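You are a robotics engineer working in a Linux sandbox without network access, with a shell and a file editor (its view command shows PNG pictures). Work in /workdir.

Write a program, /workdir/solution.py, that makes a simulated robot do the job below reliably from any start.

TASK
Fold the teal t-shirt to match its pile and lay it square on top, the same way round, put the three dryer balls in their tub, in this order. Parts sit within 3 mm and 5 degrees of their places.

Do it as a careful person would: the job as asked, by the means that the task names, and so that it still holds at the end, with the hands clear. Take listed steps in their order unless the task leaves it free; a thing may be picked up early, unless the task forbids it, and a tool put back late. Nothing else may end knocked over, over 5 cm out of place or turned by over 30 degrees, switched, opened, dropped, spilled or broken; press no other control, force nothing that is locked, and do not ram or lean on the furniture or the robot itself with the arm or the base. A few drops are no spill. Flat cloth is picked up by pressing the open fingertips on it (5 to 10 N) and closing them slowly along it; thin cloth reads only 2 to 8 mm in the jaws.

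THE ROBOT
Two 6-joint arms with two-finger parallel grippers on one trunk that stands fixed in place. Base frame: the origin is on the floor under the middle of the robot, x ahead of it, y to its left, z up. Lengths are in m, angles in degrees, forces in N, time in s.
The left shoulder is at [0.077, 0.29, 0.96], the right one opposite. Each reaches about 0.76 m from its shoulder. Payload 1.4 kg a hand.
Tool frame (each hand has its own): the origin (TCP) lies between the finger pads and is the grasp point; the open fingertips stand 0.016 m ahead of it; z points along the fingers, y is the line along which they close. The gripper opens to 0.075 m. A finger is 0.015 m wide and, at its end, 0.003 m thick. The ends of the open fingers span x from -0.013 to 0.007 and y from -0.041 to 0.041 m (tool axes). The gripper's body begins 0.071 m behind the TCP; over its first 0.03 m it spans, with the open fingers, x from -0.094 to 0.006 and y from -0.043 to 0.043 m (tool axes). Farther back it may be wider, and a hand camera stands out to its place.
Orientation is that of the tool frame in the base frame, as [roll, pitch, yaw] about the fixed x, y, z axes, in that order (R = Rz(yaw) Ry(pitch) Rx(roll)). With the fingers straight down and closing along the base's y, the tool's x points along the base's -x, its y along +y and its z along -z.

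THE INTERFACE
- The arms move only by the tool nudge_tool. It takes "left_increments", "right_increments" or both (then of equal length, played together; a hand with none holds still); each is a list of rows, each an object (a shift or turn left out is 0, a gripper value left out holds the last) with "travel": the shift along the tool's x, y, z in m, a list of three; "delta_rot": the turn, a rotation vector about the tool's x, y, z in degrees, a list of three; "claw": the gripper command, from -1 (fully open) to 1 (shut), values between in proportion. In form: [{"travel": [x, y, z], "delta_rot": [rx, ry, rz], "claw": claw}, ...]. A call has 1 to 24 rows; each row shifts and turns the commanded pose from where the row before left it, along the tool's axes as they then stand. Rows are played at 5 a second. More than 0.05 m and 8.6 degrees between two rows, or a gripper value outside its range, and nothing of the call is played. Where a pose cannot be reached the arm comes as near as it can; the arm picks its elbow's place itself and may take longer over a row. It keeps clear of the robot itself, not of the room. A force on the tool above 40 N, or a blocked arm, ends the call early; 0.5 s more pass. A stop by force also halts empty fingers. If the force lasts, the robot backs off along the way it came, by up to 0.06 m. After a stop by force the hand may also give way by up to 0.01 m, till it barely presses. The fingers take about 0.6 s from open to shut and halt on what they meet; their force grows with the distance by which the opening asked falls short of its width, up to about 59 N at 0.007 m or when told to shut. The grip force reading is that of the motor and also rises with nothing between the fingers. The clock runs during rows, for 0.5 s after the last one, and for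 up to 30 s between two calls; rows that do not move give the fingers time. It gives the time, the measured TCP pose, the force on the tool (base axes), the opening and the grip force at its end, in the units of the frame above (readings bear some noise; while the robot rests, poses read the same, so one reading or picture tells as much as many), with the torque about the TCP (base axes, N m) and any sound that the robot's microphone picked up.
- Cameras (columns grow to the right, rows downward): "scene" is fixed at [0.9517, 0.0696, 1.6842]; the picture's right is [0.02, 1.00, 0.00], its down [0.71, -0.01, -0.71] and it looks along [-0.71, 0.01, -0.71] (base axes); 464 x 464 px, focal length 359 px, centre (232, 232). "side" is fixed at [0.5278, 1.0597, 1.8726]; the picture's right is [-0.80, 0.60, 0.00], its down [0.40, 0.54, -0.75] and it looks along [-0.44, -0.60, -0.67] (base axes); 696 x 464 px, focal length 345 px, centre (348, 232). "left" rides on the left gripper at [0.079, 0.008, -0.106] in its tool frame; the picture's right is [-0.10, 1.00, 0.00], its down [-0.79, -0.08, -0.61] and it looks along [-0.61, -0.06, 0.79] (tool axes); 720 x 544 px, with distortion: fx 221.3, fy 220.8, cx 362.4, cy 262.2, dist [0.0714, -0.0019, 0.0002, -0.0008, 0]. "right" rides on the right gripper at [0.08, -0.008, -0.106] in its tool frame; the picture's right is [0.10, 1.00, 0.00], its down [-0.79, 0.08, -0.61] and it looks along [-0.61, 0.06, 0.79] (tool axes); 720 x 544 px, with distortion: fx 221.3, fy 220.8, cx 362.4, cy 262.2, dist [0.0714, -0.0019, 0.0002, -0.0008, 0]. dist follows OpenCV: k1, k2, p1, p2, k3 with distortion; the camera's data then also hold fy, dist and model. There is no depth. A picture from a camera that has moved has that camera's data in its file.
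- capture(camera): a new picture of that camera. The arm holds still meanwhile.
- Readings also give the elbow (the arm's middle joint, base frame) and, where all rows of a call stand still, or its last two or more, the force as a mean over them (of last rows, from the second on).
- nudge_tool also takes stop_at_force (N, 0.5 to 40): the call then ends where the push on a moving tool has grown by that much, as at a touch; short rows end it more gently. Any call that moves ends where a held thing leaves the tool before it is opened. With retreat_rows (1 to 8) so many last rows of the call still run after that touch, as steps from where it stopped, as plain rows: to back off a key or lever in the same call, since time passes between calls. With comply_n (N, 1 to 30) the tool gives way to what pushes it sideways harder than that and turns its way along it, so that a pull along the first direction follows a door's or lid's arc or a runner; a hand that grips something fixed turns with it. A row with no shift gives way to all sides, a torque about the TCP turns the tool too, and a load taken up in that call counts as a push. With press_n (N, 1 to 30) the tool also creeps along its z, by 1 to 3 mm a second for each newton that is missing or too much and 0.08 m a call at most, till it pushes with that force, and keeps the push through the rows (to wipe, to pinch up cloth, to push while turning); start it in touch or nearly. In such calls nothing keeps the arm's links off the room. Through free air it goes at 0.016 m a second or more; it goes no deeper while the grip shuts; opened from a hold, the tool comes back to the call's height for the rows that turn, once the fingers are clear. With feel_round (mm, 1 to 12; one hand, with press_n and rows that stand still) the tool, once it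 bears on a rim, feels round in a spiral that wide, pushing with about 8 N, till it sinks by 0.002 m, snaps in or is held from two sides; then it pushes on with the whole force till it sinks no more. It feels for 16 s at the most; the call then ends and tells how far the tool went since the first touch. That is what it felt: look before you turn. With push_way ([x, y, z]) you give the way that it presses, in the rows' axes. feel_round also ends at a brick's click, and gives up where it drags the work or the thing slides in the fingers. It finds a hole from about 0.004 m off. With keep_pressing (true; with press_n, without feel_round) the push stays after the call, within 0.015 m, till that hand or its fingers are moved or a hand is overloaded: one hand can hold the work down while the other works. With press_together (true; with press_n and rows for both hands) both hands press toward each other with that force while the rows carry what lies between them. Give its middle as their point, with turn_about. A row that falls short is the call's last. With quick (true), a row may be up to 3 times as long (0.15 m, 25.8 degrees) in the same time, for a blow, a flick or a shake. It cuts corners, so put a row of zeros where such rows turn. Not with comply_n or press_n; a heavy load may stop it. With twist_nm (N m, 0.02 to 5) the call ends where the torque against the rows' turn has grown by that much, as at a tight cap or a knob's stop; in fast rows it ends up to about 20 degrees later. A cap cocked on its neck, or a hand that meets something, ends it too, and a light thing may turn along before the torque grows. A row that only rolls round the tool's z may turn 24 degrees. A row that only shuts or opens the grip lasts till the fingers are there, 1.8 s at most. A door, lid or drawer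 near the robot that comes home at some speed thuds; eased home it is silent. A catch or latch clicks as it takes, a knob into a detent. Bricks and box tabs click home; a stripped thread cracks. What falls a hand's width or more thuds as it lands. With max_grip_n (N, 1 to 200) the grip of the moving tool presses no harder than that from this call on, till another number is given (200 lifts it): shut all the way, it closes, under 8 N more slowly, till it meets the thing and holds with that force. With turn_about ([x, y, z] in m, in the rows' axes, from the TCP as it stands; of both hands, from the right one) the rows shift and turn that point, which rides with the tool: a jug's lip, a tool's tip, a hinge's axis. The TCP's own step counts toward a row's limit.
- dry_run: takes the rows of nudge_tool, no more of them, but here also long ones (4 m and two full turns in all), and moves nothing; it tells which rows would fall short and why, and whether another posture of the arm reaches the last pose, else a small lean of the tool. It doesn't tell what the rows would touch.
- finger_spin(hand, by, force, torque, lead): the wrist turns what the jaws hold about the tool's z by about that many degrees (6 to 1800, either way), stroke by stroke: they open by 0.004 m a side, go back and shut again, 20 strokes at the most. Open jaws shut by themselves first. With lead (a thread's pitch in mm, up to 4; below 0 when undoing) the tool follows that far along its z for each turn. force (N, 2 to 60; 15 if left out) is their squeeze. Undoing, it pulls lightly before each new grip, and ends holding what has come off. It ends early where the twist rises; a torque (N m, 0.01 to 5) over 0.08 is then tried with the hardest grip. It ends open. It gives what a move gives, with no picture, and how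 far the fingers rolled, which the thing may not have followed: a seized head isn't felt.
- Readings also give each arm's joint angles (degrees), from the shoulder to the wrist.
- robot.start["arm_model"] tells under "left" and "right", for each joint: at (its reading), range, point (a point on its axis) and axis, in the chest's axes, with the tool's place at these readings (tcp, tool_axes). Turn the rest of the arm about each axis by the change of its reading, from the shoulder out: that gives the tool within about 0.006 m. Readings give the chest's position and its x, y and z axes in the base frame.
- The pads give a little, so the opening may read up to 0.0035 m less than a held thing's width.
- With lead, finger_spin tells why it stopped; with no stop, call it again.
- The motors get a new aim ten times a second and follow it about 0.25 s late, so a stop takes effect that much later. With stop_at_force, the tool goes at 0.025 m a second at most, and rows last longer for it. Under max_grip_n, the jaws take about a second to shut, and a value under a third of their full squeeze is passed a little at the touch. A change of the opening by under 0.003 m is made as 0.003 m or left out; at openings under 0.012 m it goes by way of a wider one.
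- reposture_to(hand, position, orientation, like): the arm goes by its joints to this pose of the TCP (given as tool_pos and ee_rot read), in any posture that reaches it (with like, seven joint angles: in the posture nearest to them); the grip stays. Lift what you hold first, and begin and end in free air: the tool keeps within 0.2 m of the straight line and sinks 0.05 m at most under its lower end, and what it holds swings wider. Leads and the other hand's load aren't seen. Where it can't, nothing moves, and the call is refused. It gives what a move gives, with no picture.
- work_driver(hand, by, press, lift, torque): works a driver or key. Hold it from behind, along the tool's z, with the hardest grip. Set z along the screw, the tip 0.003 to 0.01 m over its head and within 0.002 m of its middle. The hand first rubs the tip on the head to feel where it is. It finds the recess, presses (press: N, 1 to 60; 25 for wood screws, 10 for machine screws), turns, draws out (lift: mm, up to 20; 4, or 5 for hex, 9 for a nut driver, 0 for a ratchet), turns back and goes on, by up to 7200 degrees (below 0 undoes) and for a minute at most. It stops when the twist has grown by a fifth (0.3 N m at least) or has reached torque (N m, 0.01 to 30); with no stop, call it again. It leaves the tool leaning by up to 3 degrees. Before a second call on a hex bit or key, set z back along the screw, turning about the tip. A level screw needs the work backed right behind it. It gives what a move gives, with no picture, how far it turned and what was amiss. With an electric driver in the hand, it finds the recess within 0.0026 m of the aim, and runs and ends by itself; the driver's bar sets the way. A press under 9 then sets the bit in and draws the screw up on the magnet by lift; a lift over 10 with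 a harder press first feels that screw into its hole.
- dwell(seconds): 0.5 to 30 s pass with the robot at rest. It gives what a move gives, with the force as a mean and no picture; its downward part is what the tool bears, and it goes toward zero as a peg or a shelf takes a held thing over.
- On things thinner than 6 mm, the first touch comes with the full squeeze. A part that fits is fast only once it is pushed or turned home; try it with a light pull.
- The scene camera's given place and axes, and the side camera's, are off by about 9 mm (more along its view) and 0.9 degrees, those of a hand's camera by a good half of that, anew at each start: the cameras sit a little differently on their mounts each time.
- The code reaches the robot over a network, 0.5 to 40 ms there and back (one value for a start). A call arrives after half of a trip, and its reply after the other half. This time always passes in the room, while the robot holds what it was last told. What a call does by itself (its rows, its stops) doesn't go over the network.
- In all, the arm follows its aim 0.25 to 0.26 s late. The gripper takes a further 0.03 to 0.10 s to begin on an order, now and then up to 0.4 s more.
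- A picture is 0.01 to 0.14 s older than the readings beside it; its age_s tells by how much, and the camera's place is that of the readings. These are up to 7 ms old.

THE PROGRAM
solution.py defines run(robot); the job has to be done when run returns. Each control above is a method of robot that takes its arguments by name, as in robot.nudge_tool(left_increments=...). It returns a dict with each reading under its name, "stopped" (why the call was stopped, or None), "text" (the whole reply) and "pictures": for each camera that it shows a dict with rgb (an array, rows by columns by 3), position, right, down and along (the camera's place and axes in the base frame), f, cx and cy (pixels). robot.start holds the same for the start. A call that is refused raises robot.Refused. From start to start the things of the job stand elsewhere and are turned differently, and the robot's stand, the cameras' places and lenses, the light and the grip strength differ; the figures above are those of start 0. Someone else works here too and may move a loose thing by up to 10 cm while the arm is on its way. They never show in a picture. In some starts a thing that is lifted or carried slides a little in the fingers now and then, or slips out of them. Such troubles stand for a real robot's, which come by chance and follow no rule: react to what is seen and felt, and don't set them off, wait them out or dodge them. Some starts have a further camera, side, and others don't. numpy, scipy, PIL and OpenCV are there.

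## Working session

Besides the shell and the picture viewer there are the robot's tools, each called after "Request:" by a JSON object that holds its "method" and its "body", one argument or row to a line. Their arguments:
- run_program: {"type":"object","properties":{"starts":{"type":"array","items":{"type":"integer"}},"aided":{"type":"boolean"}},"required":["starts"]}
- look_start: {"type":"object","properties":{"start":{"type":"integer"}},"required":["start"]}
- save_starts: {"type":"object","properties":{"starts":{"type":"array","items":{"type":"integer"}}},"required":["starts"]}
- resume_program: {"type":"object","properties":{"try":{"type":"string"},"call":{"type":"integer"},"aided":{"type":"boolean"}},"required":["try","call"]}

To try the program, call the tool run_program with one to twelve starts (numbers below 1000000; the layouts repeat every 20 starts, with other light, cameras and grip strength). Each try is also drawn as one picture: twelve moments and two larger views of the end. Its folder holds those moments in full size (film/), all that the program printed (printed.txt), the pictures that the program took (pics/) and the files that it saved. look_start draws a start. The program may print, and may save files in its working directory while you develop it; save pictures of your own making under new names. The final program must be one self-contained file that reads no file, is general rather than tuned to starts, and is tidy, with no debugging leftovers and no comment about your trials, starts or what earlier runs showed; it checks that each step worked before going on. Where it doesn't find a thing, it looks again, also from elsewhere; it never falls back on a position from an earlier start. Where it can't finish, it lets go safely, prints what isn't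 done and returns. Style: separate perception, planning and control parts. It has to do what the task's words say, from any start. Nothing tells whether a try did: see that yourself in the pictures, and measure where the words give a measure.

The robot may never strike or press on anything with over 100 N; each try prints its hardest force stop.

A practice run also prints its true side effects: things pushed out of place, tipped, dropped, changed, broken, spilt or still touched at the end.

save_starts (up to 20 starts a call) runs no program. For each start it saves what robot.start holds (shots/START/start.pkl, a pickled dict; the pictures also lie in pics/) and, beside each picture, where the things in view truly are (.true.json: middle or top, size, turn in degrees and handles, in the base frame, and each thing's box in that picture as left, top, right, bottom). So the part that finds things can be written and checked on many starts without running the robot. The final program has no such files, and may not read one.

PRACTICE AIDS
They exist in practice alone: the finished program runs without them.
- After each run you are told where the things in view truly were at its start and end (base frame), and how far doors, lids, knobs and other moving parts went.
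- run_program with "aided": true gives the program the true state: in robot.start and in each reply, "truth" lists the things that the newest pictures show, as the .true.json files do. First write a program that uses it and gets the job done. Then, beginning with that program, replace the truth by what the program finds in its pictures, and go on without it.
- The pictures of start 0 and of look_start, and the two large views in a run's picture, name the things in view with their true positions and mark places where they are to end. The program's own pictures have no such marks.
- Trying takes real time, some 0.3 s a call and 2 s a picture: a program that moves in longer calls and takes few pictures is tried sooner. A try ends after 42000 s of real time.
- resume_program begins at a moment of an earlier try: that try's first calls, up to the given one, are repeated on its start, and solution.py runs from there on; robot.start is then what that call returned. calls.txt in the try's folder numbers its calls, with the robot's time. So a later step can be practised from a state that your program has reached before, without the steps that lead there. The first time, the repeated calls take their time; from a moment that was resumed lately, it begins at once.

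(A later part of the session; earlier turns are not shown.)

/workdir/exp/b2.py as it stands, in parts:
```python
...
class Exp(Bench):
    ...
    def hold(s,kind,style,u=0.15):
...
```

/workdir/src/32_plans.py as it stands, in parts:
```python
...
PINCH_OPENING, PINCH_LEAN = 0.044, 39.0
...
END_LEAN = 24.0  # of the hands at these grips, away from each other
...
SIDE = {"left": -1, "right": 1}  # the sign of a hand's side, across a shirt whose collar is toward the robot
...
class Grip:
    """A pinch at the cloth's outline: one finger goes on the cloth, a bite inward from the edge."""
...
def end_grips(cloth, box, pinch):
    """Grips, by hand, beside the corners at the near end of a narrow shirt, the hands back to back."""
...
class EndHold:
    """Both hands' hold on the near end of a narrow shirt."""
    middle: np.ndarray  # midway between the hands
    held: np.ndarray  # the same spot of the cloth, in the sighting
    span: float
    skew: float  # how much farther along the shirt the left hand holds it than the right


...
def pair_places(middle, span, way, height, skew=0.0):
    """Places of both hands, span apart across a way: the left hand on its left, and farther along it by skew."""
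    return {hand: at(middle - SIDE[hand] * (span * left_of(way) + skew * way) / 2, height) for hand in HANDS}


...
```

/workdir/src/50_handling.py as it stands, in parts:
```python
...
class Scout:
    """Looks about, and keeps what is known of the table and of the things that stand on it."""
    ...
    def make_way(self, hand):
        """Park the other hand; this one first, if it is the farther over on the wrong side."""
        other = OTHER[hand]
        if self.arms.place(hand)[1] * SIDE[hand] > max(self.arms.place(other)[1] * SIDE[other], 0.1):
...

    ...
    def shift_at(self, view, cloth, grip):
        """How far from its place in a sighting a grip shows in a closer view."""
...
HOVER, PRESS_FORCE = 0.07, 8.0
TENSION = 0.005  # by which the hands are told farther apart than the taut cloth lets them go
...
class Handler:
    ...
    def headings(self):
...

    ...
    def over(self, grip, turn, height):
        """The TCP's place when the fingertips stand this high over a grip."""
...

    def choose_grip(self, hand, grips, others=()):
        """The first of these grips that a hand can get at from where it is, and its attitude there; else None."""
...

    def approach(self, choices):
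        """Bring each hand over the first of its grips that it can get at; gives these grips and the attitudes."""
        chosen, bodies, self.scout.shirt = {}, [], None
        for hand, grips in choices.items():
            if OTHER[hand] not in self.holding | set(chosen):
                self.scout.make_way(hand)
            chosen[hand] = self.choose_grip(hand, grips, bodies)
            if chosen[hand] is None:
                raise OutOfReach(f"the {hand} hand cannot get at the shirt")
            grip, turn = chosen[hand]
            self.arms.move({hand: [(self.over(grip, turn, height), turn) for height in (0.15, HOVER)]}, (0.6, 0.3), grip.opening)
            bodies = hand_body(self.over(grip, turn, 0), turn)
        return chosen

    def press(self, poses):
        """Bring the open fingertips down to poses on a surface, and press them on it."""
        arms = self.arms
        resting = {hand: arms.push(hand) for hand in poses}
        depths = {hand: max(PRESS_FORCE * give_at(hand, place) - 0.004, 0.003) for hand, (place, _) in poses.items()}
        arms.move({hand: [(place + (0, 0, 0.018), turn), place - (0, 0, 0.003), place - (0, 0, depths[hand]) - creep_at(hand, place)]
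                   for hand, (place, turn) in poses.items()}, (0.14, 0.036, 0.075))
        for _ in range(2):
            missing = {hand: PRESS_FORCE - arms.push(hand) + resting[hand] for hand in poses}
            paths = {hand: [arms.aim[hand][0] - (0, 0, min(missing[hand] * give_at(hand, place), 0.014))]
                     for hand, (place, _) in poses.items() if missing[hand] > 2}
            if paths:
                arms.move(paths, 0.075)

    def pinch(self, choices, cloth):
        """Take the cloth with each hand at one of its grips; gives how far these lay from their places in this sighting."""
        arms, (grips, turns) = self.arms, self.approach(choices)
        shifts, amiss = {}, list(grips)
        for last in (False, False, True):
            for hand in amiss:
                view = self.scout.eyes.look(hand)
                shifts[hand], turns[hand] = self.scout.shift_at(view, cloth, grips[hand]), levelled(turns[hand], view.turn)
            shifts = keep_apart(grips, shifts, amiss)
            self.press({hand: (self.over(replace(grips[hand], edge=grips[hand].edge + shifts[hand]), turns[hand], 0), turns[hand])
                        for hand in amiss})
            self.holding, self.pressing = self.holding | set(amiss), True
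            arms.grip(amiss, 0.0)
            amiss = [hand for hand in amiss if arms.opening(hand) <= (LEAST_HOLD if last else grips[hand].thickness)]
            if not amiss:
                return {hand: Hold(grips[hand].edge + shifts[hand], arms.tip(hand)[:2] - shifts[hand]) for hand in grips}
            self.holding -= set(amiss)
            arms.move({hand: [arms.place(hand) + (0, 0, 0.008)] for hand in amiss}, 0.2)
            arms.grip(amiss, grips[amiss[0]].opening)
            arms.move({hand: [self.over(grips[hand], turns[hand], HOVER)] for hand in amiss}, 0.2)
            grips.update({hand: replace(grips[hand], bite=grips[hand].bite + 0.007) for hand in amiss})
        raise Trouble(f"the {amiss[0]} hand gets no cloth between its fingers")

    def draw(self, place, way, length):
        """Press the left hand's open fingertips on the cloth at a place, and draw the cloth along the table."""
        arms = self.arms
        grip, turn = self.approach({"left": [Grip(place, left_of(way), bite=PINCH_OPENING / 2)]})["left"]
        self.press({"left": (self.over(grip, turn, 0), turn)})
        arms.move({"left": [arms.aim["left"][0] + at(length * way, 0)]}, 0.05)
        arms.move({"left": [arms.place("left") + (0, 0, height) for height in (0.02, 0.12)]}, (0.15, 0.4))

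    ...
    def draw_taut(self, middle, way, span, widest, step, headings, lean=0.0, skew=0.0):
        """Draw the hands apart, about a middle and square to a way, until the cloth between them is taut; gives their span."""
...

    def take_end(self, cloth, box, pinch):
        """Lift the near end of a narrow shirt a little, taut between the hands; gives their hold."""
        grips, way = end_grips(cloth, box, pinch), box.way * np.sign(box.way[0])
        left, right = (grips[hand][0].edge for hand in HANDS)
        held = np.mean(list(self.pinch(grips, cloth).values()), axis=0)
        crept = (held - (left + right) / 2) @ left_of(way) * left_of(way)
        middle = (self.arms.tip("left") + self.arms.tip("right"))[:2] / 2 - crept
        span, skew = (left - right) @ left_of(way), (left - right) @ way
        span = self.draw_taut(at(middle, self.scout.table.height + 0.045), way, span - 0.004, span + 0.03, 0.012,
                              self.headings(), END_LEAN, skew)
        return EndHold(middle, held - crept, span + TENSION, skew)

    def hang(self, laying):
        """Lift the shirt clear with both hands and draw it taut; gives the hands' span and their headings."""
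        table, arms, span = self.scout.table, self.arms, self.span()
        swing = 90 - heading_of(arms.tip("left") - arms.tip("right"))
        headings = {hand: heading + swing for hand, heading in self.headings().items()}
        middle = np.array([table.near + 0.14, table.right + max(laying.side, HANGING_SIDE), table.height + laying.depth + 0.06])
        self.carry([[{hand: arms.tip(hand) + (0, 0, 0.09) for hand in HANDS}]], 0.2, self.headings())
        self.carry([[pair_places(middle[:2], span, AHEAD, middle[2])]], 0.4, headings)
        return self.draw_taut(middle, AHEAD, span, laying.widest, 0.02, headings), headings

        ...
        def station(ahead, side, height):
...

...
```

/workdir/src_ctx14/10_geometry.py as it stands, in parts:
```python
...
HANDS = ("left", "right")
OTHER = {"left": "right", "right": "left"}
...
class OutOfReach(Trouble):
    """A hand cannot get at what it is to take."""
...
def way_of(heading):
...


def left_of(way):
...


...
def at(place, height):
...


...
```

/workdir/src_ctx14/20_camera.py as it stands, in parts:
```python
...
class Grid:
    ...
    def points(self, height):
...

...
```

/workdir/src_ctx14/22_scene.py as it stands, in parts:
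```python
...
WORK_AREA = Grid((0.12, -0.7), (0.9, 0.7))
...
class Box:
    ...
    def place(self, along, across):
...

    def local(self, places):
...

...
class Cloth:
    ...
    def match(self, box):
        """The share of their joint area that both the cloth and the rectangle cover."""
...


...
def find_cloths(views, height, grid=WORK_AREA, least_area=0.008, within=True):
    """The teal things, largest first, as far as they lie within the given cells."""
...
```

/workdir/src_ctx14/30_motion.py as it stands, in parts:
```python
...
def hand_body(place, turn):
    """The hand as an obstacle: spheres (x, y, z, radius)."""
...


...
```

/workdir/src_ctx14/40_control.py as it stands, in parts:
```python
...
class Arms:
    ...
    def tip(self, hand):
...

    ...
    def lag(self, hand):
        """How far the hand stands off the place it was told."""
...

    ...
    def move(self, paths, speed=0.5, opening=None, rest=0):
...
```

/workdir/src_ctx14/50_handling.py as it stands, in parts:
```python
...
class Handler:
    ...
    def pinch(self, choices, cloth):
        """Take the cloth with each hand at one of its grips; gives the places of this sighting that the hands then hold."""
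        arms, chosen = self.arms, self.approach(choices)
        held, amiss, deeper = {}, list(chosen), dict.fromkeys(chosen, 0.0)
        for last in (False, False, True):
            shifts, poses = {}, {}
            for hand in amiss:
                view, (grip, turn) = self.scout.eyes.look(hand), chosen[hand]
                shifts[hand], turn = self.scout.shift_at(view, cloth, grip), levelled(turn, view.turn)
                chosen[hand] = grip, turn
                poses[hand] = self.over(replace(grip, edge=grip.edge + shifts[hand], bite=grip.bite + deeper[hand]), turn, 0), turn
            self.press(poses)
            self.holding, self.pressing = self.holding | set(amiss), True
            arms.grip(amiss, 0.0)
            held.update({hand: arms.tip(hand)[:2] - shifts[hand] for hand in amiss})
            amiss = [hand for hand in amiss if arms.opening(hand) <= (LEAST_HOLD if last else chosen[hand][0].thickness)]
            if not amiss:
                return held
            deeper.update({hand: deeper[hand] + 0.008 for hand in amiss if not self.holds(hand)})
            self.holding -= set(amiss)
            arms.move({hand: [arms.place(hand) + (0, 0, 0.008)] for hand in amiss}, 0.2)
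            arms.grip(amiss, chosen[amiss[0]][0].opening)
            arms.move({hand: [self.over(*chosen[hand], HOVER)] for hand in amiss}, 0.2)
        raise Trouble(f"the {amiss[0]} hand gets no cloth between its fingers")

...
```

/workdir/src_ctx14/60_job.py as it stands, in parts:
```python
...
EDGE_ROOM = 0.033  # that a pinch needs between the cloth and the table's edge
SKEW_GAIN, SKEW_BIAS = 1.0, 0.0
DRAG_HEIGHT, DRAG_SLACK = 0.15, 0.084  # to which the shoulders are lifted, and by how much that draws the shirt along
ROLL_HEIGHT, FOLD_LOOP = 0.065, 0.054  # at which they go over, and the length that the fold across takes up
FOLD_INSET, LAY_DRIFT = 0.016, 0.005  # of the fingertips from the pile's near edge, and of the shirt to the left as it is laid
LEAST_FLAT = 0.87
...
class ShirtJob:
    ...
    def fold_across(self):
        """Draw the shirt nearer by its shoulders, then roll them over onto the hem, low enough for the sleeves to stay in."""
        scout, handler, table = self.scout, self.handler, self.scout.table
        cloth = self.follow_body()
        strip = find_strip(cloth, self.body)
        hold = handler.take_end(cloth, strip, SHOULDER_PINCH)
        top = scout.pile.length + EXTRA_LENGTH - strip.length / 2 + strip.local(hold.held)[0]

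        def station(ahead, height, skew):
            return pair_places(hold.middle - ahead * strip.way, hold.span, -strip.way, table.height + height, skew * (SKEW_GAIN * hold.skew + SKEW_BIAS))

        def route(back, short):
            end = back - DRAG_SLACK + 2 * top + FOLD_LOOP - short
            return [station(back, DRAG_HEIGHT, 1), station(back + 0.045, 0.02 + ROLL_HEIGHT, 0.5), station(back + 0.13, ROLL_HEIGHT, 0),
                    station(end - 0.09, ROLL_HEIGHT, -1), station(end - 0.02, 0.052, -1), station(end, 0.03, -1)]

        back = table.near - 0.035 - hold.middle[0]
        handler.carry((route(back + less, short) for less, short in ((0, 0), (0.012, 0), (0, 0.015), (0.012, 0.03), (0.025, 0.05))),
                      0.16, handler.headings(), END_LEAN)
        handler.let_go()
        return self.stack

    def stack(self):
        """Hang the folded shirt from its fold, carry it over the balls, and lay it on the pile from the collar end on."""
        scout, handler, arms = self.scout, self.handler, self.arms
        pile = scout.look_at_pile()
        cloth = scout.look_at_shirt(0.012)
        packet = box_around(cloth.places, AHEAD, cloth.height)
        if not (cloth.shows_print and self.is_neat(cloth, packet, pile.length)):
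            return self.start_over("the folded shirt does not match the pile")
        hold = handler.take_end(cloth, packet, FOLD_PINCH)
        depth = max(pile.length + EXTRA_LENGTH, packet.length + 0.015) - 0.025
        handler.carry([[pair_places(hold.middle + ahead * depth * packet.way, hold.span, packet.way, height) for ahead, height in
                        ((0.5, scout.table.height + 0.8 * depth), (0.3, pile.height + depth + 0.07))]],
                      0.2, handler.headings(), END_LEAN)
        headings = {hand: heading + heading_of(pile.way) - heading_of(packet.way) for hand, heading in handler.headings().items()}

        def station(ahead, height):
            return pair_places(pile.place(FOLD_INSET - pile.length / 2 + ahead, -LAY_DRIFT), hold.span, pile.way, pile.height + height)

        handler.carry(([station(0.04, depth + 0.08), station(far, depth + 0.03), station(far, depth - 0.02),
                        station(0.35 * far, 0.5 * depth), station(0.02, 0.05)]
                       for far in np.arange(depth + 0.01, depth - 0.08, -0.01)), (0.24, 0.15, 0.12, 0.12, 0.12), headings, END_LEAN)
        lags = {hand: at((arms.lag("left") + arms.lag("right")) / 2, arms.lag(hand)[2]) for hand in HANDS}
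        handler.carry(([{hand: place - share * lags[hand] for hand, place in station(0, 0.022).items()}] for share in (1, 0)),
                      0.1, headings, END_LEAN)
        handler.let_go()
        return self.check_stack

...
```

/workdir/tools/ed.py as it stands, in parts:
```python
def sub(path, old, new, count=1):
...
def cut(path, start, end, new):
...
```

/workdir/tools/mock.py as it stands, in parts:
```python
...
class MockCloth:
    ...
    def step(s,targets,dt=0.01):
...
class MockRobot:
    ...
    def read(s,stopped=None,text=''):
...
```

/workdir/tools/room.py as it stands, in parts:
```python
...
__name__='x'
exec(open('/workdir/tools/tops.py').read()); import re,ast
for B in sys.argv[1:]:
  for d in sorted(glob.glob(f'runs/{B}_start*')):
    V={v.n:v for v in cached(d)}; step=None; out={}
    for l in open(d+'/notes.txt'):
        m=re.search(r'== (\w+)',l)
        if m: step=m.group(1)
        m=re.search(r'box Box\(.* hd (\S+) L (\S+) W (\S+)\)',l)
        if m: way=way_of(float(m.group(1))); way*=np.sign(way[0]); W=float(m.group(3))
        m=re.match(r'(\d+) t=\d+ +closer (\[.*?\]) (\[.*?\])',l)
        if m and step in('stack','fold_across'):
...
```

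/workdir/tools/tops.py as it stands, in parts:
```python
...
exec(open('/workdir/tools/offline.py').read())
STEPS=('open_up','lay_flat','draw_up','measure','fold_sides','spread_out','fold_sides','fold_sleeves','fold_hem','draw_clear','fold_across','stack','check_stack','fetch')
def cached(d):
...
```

```bash
cd /workdir && python - <<'EOF'
exec(open('/workdir/tools/ed.py').read())
cut(H,'    def approach(self','    def press(self','''    def approach(self, choices):
        """Bring each hand over the first of its grips that it can get at; gives these grips and the attitudes, by hand."""
        grips, turns, bodies, self.scout.shirt = {}, {}, [], None
        for hand in choices:
            if OTHER[hand] not in self.holding | set(grips):
                self.scout.make_way(hand)
            grip, turn = grips[hand], turns[hand] = self.choose_grip(hand, choices[hand], bodies) or (None, None)
            if grip is None:
                raise OutOfReach(f"the {hand} hand cannot get at the shirt")
            self.arms.move({hand: [(self.over(grip, turn, height), turn) for height in (0.15, HOVER)]}, (0.6, 0.3), grip.opening)
            bodies = hand_body(self.over(grip, turn, 0), turn)
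        return grips, turns

''')
sub(H,'gives how far these lay from their places in this sighting."""','gives the places of this sighting that the hands then hold."""')
sub(H,'return {hand: Hold(grips[hand].edge + shifts[hand], arms.tip(hand)[:2] - shifts[hand]) for hand in grips}','return {hand: arms.tip(hand)[:2] - shifts[hand] for hand in grips}')
sub(H,'''        grip, turn = self.approach({"left": [Grip(place, left_of(way), bite=PINCH_OPENING / 2)]})["left"]
''','''        grip = Grip(place, left_of(way), bite=PINCH_OPENING / 2)
        turn = self.approach({"left": [grip]})[1]["left"]
''')
cut(H,'    def take_end(self','    def hang(self','''    def take_end(self, cloth, box, pinch):
        """Lift the near end of a narrow shirt a little, taut between the hands; gives their hold."""
        grips, way = end_grips(cloth, box, pinch), box.way * np.sign(box.way[0])
        held, tips = self.pinch(grips, cloth), {hand: self.arms.tip(hand)[:2] for hand in HANDS}
        crept = {hand: (held[hand] - grips[hand][0].edge) @ left_of(way) * left_of(way) for hand in HANDS}
        left, right = (tips[hand] - crept[hand] for hand in HANDS)
        middle, span, skew = (left + right) / 2, (left - right) @ left_of(way), (grips["left"][0].edge - grips["right"][0].edge) @ way
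        span = self.draw_taut(at(middle, self.scout.table.height + 0.045), way, span - 0.004, span + 0.03, 0.012,
                              self.headings(), END_LEAN, skew)
        return EndHold(middle, np.mean([box.local(place)[0] for place in held.values()]), span + TENSION, skew)

''')
sub(P,'''    held: np.ndarray  # the same spot of the cloth, in the sighting
''','''    along: float  # where they hold it, along its rectangle
''')
sub(J,'strip.length / 2 + strip.local(hold.held)[0]','strip.length / 2 + hold.along')
sub(J,'SKEW_GAIN, SKEW_BIAS = 1.0, 0.0\n','RIGHT_LEAD = 0.008  # by which the right hand, whose arm is stretched, is sent ahead of the left one\n')
sub(J,'''        def station(ahead, height, skew):
            return pair_places(hold.middle - ahead * strip.way, hold.span, -strip.way, table.height + height, skew * (SKEW_GAIN * hold.skew + SKEW_BIAS))
''','''        def station(ahead, height, turned):
            skew = (1 - 2 * turned) * (hold.skew / 2 + RIGHT_LEAD)
            return pair_places(hold.middle - ahead * strip.way, hold.span, -strip.way, table.height + height, skew)
''')
sub(J,'''            return [station(back, DRAG_HEIGHT, 1), station(back + 0.045, 0.02 + ROLL_HEIGHT, 0.5), station(back + 0.13, ROLL_HEIGHT, 0),
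                    station(end - 0.09, ROLL_HEIGHT, -1), station(end - 0.02, 0.052, -1), station(end, 0.03, -1)]
''','''            return [station(back, DRAG_HEIGHT, 0), station(back + 0.045, ROLL_HEIGHT + 0.02, 0.25),
                    station(back + 0.13, ROLL_HEIGHT, 0.5), station(end - 0.09, ROLL_HEIGHT, 1),
                    station(end - 0.02, 0.052, 1), station(end, 0.03, 1)]
''')
sub(J,"FOLD_INSET, LAY_DRIFT = 0.016, 0.005  # of the fingertips from the pile's near edge, and of the shirt to the left as it is laid",
      "FOLD_INSET, LEFT_LEAD = 0.016, 0.007  # of the fingertips from the pile's near edge, and of the stretched left arm toward it")
sub(J,'''            return pair_places(pile.place(FOLD_INSET - pile.length / 2 + ahead, -LAY_DRIFT), hold.span, pile.way, pile.height + height)
''','''            return pair_places(pile.place(FOLD_INSET - pile.length / 2 + ahead, 0), hold.span, pile.way, pile.height + height, -LEFT_LEAD)
''')
sub(J,'''        lags = {hand: at((arms.lag("left") + arms.lag("right")) / 2, arms.lag(hand)[2]) for hand in HANDS}
''','''        strain = (arms.lag("left") - arms.lag("right"))[:2] @ left_of(pile.way) / 2 * at(left_of(pile.way), 0)
        lags = {hand: arms.lag(hand) + SIDE[hand] * strain for hand in HANDS}
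''')
EOF
sed -n 1,60p src/10_geometry.py; sed -n 125,222p src/22_scene.py
```

```text
"""Fold the teal t-shirt, lay it on its pile, then put the three dryer balls in their tub."""
from contextlib import suppress
from dataclasses import dataclass, replace

import cv2
import numpy as np
from scipy import ndimage
from scipy.optimize import least_squares
from scipy.spatial.transform import Rotation, Slerp

HANDS = ("left", "right")
OTHER = {"left": "right", "right": "left"}
AHEAD = np.array([1.0, 0.0])


class Trouble(Exception):
    """A step did not come off."""


class OutOfReach(Trouble):
    """A hand cannot get at what it is to take."""


# ======================================================================================
# Geometry
# ======================================================================================

def unit(vector):
    vector = np.asarray(vector, float)
    return vector / max(np.linalg.norm(vector), 1e-9)


def distance(a, b):
    return float(np.linalg.norm(np.subtract(a, b)))


def heading_of(vector):
    return float(np.degrees(np.arctan2(vector[1], vector[0])))


def way_of(heading):
    return np.array([np.cos(np.radians(heading)), np.sin(np.radians(heading))])


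def left_of(way):
    return np.array([-way[1], way[0]])


def wrap(angle, period=360.0):
    return (angle + period / 2) % period - period / 2


def at(place, height):
    return np.array([place[0], place[1], height], float)


def attitude(heading=0.0, lean=0.0, roll=0.0):
    """Fingers down, leant out toward the heading, then rolled. Unrolled jaws close across the heading."""
    angles = np.stack(np.broadcast_arrays(heading, np.negative(lean), roll), -1)
    return Rotation.from_euler("ZYZ", angles, degrees=True) * Rotation.from_euler("y", 180, degrees=True)
def box_along(places, way, height, trim=0.015):
    """The rectangle that places fill, its length along way; small bumps on its sides are left out."""
    axes = np.column_stack([way, left_of(way)])
    low, high = np.quantile(places @ axes, [trim, 1 - trim], axis=0)
    return Box(axes @ (low + high) / 2, np.asarray(way, float), *((high - low) / (1 - 2 * trim)), height)


def box_around(places, toward, height):
    """The smallest such rectangle whose length lies about along toward."""
    boxes = [box_along(places[::3], way_of(heading_of(toward) + turn), height) for turn in np.arange(-45.0, 45.0)]
    return min(boxes, key=lambda box: box.length * box.width)


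def find_table_height(views):
    coarse = Grid((0.15, -0.7), (0.9, 0.7), 0.006)
    height = find_height(views, coarse, np.arange(0.6, 0.9, 0.02), is_wood)
    return find_height(views, coarse, height + np.arange(-0.02, 0.021, 0.004), is_wood)


def find_table(views, height):
    """The table's free part, which ends on the right at the board with the balls; None if it is not in sight."""
    grid = WORK_AREA
    rgb, seen = from_above(views, grid, height)
    bare = seen & (is_wood(rgb) | is_teal(rgb))
    parts = blobs(grid, morph(grid, morph(grid, bare, cv2.MORPH_CLOSE, 0.004), cv2.MORPH_OPEN, 0.006), 0.2)
    if not parts:
        return None
    top = parts[0]
    near = grid.low[0] + grid.step * np.quantile(top.argmax(0)[top.any(0)], 0.2)
    rows = top[grid.cell([near + 0.1, 0])[0]:grid.cell([near + 0.5, 0])[0]]
    left = grid.low[1] + grid.step * np.median(rows.shape[1] - 1 - rows[:, ::-1].argmax(1))
    things = blobs(grid, morph(grid, seen & ~top, cv2.MORPH_OPEN, 0.02), 0.01)
    boards = [thing for thing in things if (thing & is_purple(rgb)).sum() * grid.step ** 2 > BALL_RADIUS ** 2]
    if not boards:
        return None
    board = places_of(grid, boards[0])
    return Table(height, near, left, float(np.quantile(board[:, 1], 0.99)), board.mean(0))


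def find_cloths(views, height, grid=WORK_AREA, least_area=0.008, within=True):
    """The teal things, largest first, as far as they lie within the given cells."""
    rgb, seen = from_above(views, grid, height)
    seen = seen & within
    dyed = morph(grid, morph(grid, is_teal(rgb) & seen, cv2.MORPH_CLOSE, 0.002), cv2.MORPH_OPEN, 0.002)
    white = morph(grid, is_white(rgb) & seen, cv2.MORPH_OPEN, 0.004)
    patches = blobs(grid, white, 0.00015)
    printed = np.zeros(grid.shape, bool)
    for patch in patches:
        rim = morph(grid, patch, cv2.MORPH_DILATE, 0.008) & ~morph(grid, patch, cv2.MORPH_DILATE, 0.004) & seen
        if rim.any() and dyed[rim].mean() > 0.4 and patch.sum() * grid.step ** 2 < 0.012:
            printed |= patch
    joined = dyed | morph(grid, dyed | printed, cv2.MORPH_CLOSE, 0.006) & morph(grid, printed, cv2.MORPH_DILATE, 0.008)
    return [Cloth(grid, ndimage.binary_fill_holes(part), printed & part, seen, height)
            for part in blobs(grid, joined, least_area)]


def find_pile(views, height):
    """The top of the pile, its length pointing from the printed fold to the collar; None if it is not in sight."""
    for cloth in find_cloths(views, height):
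        if cloth.shows_print:
            box = box_around(cloth.places, cloth.places.mean(0) - places_of(cloth.grid, cloth.printed).mean(0), height)
            if cloth.match(box) > 0.88 and box.middle[1] < 0:
                return box
    return None


def find_tub(views, table):
    """The rim of the square white tub; None if it is not in sight. Its near side blends with the wall below it."""
    grid, height = WORK_AREA, table.height + RIM_HEIGHT
    rgb, seen = from_above(views, grid, height)
    rgb = cv2.GaussianBlur(rgb, (0, 0), 1.5)
    wood = blobs(grid, morph(grid, is_wood(rgb) & seen, cv2.MORPH_OPEN, 0.006), 0.02)
    if not wood:
        return None
    red, blue = chroma(rgb)
    white = seen & hull_of(grid, np.any(wood, axis=0)) & (red > -0.12) & (red < 0.3) & (blue > -0.095) & (rgb[..., 1] > 30)
    solid = morph(grid, ndimage.binary_fill_holes(white), cv2.MORPH_OPEN, 0.036)
    for part in blobs(grid, solid, 0.008):
        places = places_of(grid, morph(grid, part, cv2.MORPH_DILATE, 0.008) & white)
        rim = box_along(places[places[:, 0] > places[:, 0].max() - 0.09], np.array([1.0, 0.0]), height)
        if 0.11 < rim.width < 0.17 and distance(rim.middle, table.board) < 0.25:
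            return Box(rim.place((rim.length - rim.width) / 2, 0), rim.way, rim.width, rim.width, height)
    return None


def find_balls(views, height, grid=WORK_AREA):
    """Middles of the purple balls, taken to lie at this height."""
    rgb, seen = from_above(views, grid, height)
    depth = ndimage.distance_transform_edt(morph(grid, is_purple(rgb) & seen, cv2.MORPH_CLOSE, 0.004)) * grid.step
    depth = cv2.GaussianBlur(depth, (0, 0), 0.003 / grid.step)
    balls = []
    while depth.max() > 0.4 * BALL_RADIUS and len(balls) < 6:
        peak = grid.place(np.unravel_index(depth.argmax(), depth.shape))
        apart = np.linalg.norm(grid.points(height)[..., :2] - peak, axis=-1)
        core = depth * (apart < 0.6 * BALL_RADIUS) > 0.7 * depth.max()
        balls.append(at(places_of(grid, core).mean(0), height))
        depth[apart < 1.5 * BALL_RADIUS] = 0
    return balls
```

```bash
cd /workdir && cat > tools/room2.py <<'EOF'
"room2.py NNN..: the current shift_at on logged end grips"
__name__='x'
exec(open('/workdir/tools/tops.py').read()); import re,ast
sc=Scout.__new__(Scout); _fs=find_shift; MF=[]
def find_shift(*a): r=_fs(*a); MF.append(r[1]); return r
for B in sys.argv[1:]:
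  for d in sorted(glob.glob(f'runs/{B}_start*')):
    W=cached(d); V={v.n:v for v in W}; step=None; out=[]; T=open(d+'/notes.txt').read().split('\n'); h,near=ast.literal_eval(T[1][T[1].index('['):T[1].index(' Box')])[:2]
    for l in T:
        m=re.search(r'== (\w+)',l)
        if m: step=m.group(1)
        m=re.search(r'box Box\(.* hd (\S+) L (\S+) W (\S+)\)',l)
        if m: way=way_of(float(m.group(1))); way*=np.sign(way[0])
        m=re.match(r'(\d+) t=\d+ +closer (\[.*?\]) (\[.*?\])',l)
        if m and step in('stack','fold_across'):
            v=V[int(m.group(1))]; P=WORK_AREA.points(0)
            c=find_cloths([x for x in W if x.n<v.n and 'find' in x.stack and x.hand=='left'][-2:],h+(0.012 if step=='stack' else 0.004),within=(P[...,0]>near-0.045)&(P[...,1]>-0.2))[0]
            g=Grip(np.array(ast.literal_eval(m.group(2))),way,outward=-SIDE[v.hand]*left_of(way))
            try: s=(sc.shift_at(v,c,g)*1000).round()
            except Trouble: s='FAIL'
            out.append(f'{step[:4]} {v.hand[0]} {s} was {ast.literal_eval(m.group(3))[0]:.0f} mf {MF[-1]:.2f}')
    if out: print(d[5:],' | '.join(out))
EOF
OMP_NUM_THREADS=1 python tools/room2.py 020 021 022
```

```text
020_start81 fold l [-6.  2.] was -6 mf 0.01 | fold r [-5. 10.] was -4 mf 0.01 | stac l [-8.  5.] was -8 mf 0.01 | stac r [ 0. -5.] was 0 mf 0.01
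020_start82 fold l [-2. -4.] was -2 mf 0.01 | fold r [-10.  23.] was -8 mf 0.01 | fold l [-2. -1.] was -2 mf 0.00 | fold r [-13.  23.] was -8 mf 0.11 | stac l [-2.  2.] was -2 mf 0.01 | stac r [-6. 21.] was -0 mf 0.01
020_start83 fold l [-2. -4.] was -2 mf 0.01 | fold r [-5. 22.] was -3 mf 0.01 | stac l [-0.  3.] was 0 mf 0.01 | stac r [-3. 10.] was -1 mf 0.01
020_start87 fold l [-2. -6.] was -2 mf 0.01 | fold r [-6. 23.] was -4 mf 0.01 | stac l [-2.  0.] was -2 mf 0.01 | stac r [-4. 22.] was -4 mf 0.02
020_start88 fold l [-8.  3.] was -10 mf 0.01 | fold r [-5. 27.] was -5 mf 0.04 | stac l [-10.  -1.] was -10 mf 0.01 | stac r [-4.  0.] was -4 mf 0.01
020_start89 fold l [ -8. -12.] was -8 mf 0.02 | fold r [-14.   8.] was -18 mf 0.01 | stac l [ -9. -27.] was -10 mf 0.02 | stac r [-12.  10.] was -16 mf 0.03
020_start91 fold l [-6. -5.] was -6 mf 0.02 | fold r [-14.  33.] was -11 mf 0.02 | fold l [-10.  -1.] was -10 mf 0.03 | stac l [-5. -9.] was -5 mf 0.01 | stac r [-11.  27.] was -11 mf 0.02
021_start101 fold l [-8.  3.] was -6 mf 0.01 | fold r [-3. 10.] was -2 mf 0.02 | stac l [-6.  4.] was -6 mf 0.01 | stac r [-2. -2.] was -2 mf 0.02
021_start103 fold l [-4. -6.] was -2 mf 0.01 | fold r [-7. 25.] was -7 mf 0.01 | stac l [-3.  3.] was -2 mf 0.01 | stac r [-3. 19.] was -0 mf 0.01
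021_start104 fold l [-4. -6.] was -4 mf 0.01 | fold r [6. 4.] was 10 mf 0.01 | stac l [-4.  1.] was -4 mf 0.01 | stac r [  4. -12.] was 6 mf 0.02
021_start105 fold l [-4. -5.] was -5 mf 0.01 | fold r [ 0. 14.] was -1 mf 0.05 | stac l [-4.  1.] was -4 mf 0.01 | stac r [-6.  0.] was -6 mf 0.01
021_start106 fold l [-6. -3.] was -8 mf 0.01 | fold r [ 2. 27.] was 5 mf 0.01 | stac l [-6.  8.] was -5 mf 0.01 | stac r [-2. 11.] was -0 mf 0.01
021_start107 fold l [ 0. -2.] was -0 mf 0.01 | fold r [-10.  40.] was -2 mf 0.04 | stac l [-0.  3.] was -1 mf 0.01 | stac r [-5. 15.] was -0 mf 0.01
021_start109 fold l [ -5. -11.] was -5 mf 0.02 | fold r [-11.  13.] was -6 mf 0.05 | stac l [-6.  4.] was -6 mf 0.01 | stac r [-21.  13.] was -18 mf 0.02
021_start110 fold l [-2. -4.] was -0 mf 0.01 | fold r [-6. 14.] was -6 mf 0.03 | stac l [ 2. -0.] was 2 mf 0.01 | stac r [-4.  1.] was -4 mf 0.01
021_start111 fold l [-4. -6.] was -6 mf 0.01 | fold r [-15.  28.] was -11 mf 0.01 | stac l [-5.  4.] was -4 mf 0.01 | stac r [-12.  24.] was -8 mf 0.01
022_start117 fold l [-6.  2.] was -8 mf 0.01 | fold r [-6. 12.] was -6 mf 0.01 | stac l [-7.  4.] was -5 mf 0.01 | stac r [-3. -4.] was -2 mf 0.01
022_start119 fold l [-8. -2.] was -10 mf 0.01 | fold r [-3. 20.] was -5 mf 0.01 | fold r [-7. 30.] was -7 mf 0.02 | fold r [-7. 30.] was -7 mf 0.02 | stac l [-5.  5.] was -3 mf 0.01 | stac r [-4.  9.] was -3 mf 0.01
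022_start120 fold l [-4. -7.] was -2 mf 0.01 | fold r [-18.  48.] was -1 mf 0.01 | stac l [-2. -3.] was 0 mf 0.02 | stac r [-10.  43.] was -4 mf 0.02 | stac r [-8. 44.] was -2 mf 0.02 | stac r [-10.  43.] was -2 mf 0.01
022_start121 fold l [-6.  3.] was -8 mf 0.01 | fold r [-0. 11.] was 0 mf 0.02 | stac l [-6.  3.] was -6 mf 0.01 | stac r [ 0. -3.] was -0 mf 0.01
022_start122 fold l [-4. -6.] was -4 mf 0.01 | fold r [-20.  40.] was -0 mf 0.04 | fold l [-6. -5.] was -6 mf 0.01 | stac l [-2.  3.] was -2 mf 0.02 | stac r [-15.  34.] was -8 mf 0.02 | stac r [-17.  34.] was -12 mf 0.01 | stac r [-26.  26.] was -19 mf 0.01 | stac l [-2.  2.] was -2 mf 0.01 | stac r [-8.  8.] was -7 mf 0.02
022_start123 fold l [-4. -1.] was -4 mf 0.01 | fold r [-4. 22.] was -6 mf 0.01
```

```bash
cd /workdir; ls; wc -l src/*; cat exp/v7.py; cat exp/c2.py; cat exp/loose.py
```

```text
exp
pics
runs
shots
solution.py
src
src_ctx10
src_ctx11
src_ctx12
src_ctx13
src_ctx14
src_ctx4
src_ctx5
src_ctx7
src_ctx9
start0
tools
view
    60 src/10_geometry.py
   204 src/20_camera.py
   222 src/22_scene.py
   241 src/24_shirt.py
   150 src/30_motion.py
   242 src/32_plans.py
   135 src/40_control.py
   361 src/50_handling.py
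   402 src/60_job.py
  2017 total
MINUTES=135
CUTS=dict(open_up=40,spread_out=62,measure=75,fetch=120,balls=112)
ORDER=list(range(112,124))
def VARIANTS(n):
    k=ORDER.index(n) if n in ORDER else n%12
    a,b=k%2,k//2%3
    return dict(SKEW_GAIN=1.0,SKEW_BIAS=(0.0,0.008)[a],MOST_MISMATCH=0.16,MOST_OVERHANG=(0.02,0.02,-1.0)[b])
_run=run
VARIANTS=globals().get('VARIANTS',lambda n:{})
def rnd(x):
    if isinstance(x,dict): return {k:rnd(v) for k,v in x.items()}
    if isinstance(x,Box): return 'Box(%s hd %.1f L %.3f W %.3f)'%(rnd(x.middle),heading_of(x.way),x.length,x.width)
    if isinstance(x,EndHold): return rnd(vars(x))
    if isinstance(x,Spread): return 'Spread(ov %.3f dbl %d o %s hd %.0f shr %.2f)'%(x.overlap,x.doubled,rnd(x.origin),x.heading,x.shrink)
    if isinstance(x,(list,tuple)): return [rnd(v) for v in x]
    if isinstance(x,(np.ndarray,float,np.floating)): return np.round(np.asarray(x,float),3).tolist()
    return x
def run(robot):
    global print; import builtins; print=builtins.print
    bot=Logged(robot,globals().get('MINUTES',100)); G=globals(); saved=[]; say=print
    def patch(owner,name,new):
        d=owner if isinstance(owner,dict) else None; old=d[name] if d is not None else getattr(owner,name); saved.append((owner,name,old))
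        d.__setitem__(name,new) if d is not None else setattr(owner,name,new); return old
    def shirt():
        t=bot.thing('teal t-shirt') if bot.truth else None
        return t and ((np.array(t[0]['own_corners']+[t[0]['neck']])*1000).round().astype(int).tolist(),t[0].get('top_z'))
    def spy(owner,name,before=None,after=None):
        def new(*a,**k):
            if before: before(*a)
            r=old(*a,**k)
            if after: after(r,*a)
            return r
        new.__name__=name; old=patch(owner,name,new)
    def shots(*a):
        for c in ('scene','side'):
            if c in bot.start['pictures']: bot.capture(camera=c)
    def cutoff(n):
        if (time.time()-bot.t0)/60>G.get('CUTS',{}).get(n,1e9): raise Late()
    V=VARIANTS(bot.number); bot.note('variant',V)
    for k,v in V.items(): patch(G,k,v)
    print=lambda *a:bot.note('PRINT',*a); jobs=[]
    for n in ('open_up','fetch','spread_out','measure','fold_sides','draw_clear','fold_across','stack','check_stack'):
        spy(ShirtJob,n,lambda s,n=n:(cutoff(n),jobs.append(s),bot.note('==',n,'min %.0f'%((time.time()-bot.t0)/60),shirt())))
    spy(Scout,'survey',None,lambda r,s:bot.note(rnd(list(vars(s.table).values())),rnd(s.pile),s.pile.height,rnd(s.tub),bot.truth and bot.thing('folded teal t-shirt')[-1:]))
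    spy(Scout,'shift_at',None,lambda r,s,v,c,g:bot.note('  closer',rnd(g.edge),(r*1000).round().tolist(),'slant %.1f lean %.0f'%(np.degrees(np.arcsin(v.turn.apply([0,1,0])[2])),np.degrees(np.arccos(min(1,-v.turn.apply([0,0,1])[2]))))))
    spy(Arms,'grip',None,lambda r,s,h,o:o==0 and bot.note('  shut',[(k,s.opening(k)) for k in h]))
    spy(Handler,'press',None,lambda r,s,p:bot.note('  pressed',[(h,round(s.arms.push(h),1),rnd(s.arms.lag(h)),rnd(s.arms.tip(h)[2])) for h in p]))
    spy(Handler,'pinch',None,lambda r,s,*a:bot.note('  held',rnd(r),[(s.arms.opening(h),round(np.degrees(np.arccos(min(1,-s.arms.turn(h).apply([0,0,1])[2])))),round(s.arms.heading(h))) for h in r],shirt()))
    spy(Handler,'carry',None,lambda r,s,*a:bot.note('  carried',[rnd(list(q.values())) for q in r[:2]+r[2:][-1:]],'at',[rnd(s.arms.tip(h)) for h in r[0]],[s.arms.opening(h) for h in r[0]],shirt()))
    spy(Handler,'hang',None,lambda r,s,l:(shots(),bot.note('  hung',rnd(list(vars(l).values())),rnd(r),shirt())))
    spy(Handler,'let_go',lambda s,*a:s.holding and shots(),lambda r,s,*a:bot.note('  let go',shirt()))
    spy(Handler,'draw',None,lambda r,s,*a:bot.note('  drawn',rnd(a),rnd(s.arms.tip('left')),shirt()))
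    spy(ShirtJob,'follow_body',None,lambda r,s:bot.note('  body',rnd(s.body),'shoulders',rnd([shoulder_edge(r,s.body,k) for k in (1,-1)]),'hems',rnd([hem_edge(r,s.body,k) for k in (1,-1)])))
    spy(G,'find_spread',None,lambda r,c,*a:bot.note('  spread',rnd(r),'print %.1f'%(c.printed.sum()*0.04)))
    spy(G,'overhangs',None,lambda r,*a:(shots(),bot.note('  overhangs',(r.ravel()*1000).round().tolist(),bot.truth and bot.thing('teal t-shirt'))))
    spy(G,'flank_edge',None,lambda r,c,b,k:bot.note('  flank',k,rnd(r)))
    spy(G,'find_fold',None,lambda r,*a:bot.note('  fold edge',rnd(r)))
    spy(G,'find_strip',None,lambda r,c,b:bot.note('  strip',rnd(r),'match %.2f'%c.match(r)))
    spy(G,'hem_grips',None,lambda r,c,b,side:bot.note('  hem grip',side,rnd(r[0].edge),'up %.3f'%(b.local(r[0].edge)[0]-b.length/2+length_of(c,b))))
    for n in ('fold_sleeve','fold_whole_side','fold_corner'): spy(ShirtJob,n,lambda s,c,*a,n=n:bot.note('  --',n,rnd(a)))
    spy(Handler,'take_end',None,lambda r,s,*a:bot.note('  took',rnd(r),'span',rnd(s.span())))
    spy(G,'end_grips',lambda c,b,*a:bot.note('  box',rnd(b),'match %.2f length %.3f'%(c.match(b),length_of(c,b))))
    spy(G,'find_body',None,lambda r,c,f:bot.note('  first body',rnd(r),'length %.3f'%length_of(c,r)))
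    spy(Scout,'look_at_pile',None,lambda r,s:(shots(),bot.note('  pile',rnd(r))))
    spy(BallJob,'run',lambda s:(shots(),bot.note('== balls',bot.truth and bot.thing('teal t-shirt')),cutoff('balls')),lambda r,s:bot.note('missing',r))
    spy(BallJob,'look',None,lambda r,s:bot.note('  balls',rnd(r),rnd(s.scout.tub),bot.truth and [t['centre'] for t in bot.thing('dryer ball')]))
    try:
        try: _run(bot)
        except Late:
            bot.note('LATE'); say('late')
    except BaseException: bot.note(traceback.format_exc()); say('failed')
    finally:
        print=say
        for owner,name,old in saved[::-1]: owner.__setitem__(name,old) if isinstance(owner,dict) else setattr(owner,name,old)
    print('min %.0f'%((time.time()-bot.t0)/60))
ShirtJob.is_neat=lambda s,c,b,l=None:True
_stack=ShirtJob.stack
def stack(s):
    old=Cloth.shows_print; Cloth.shows_print=property(lambda c:True)
    try: return _stack(s)
    finally: Cloth.shows_print=old
ShirtJob.stack=stack
```

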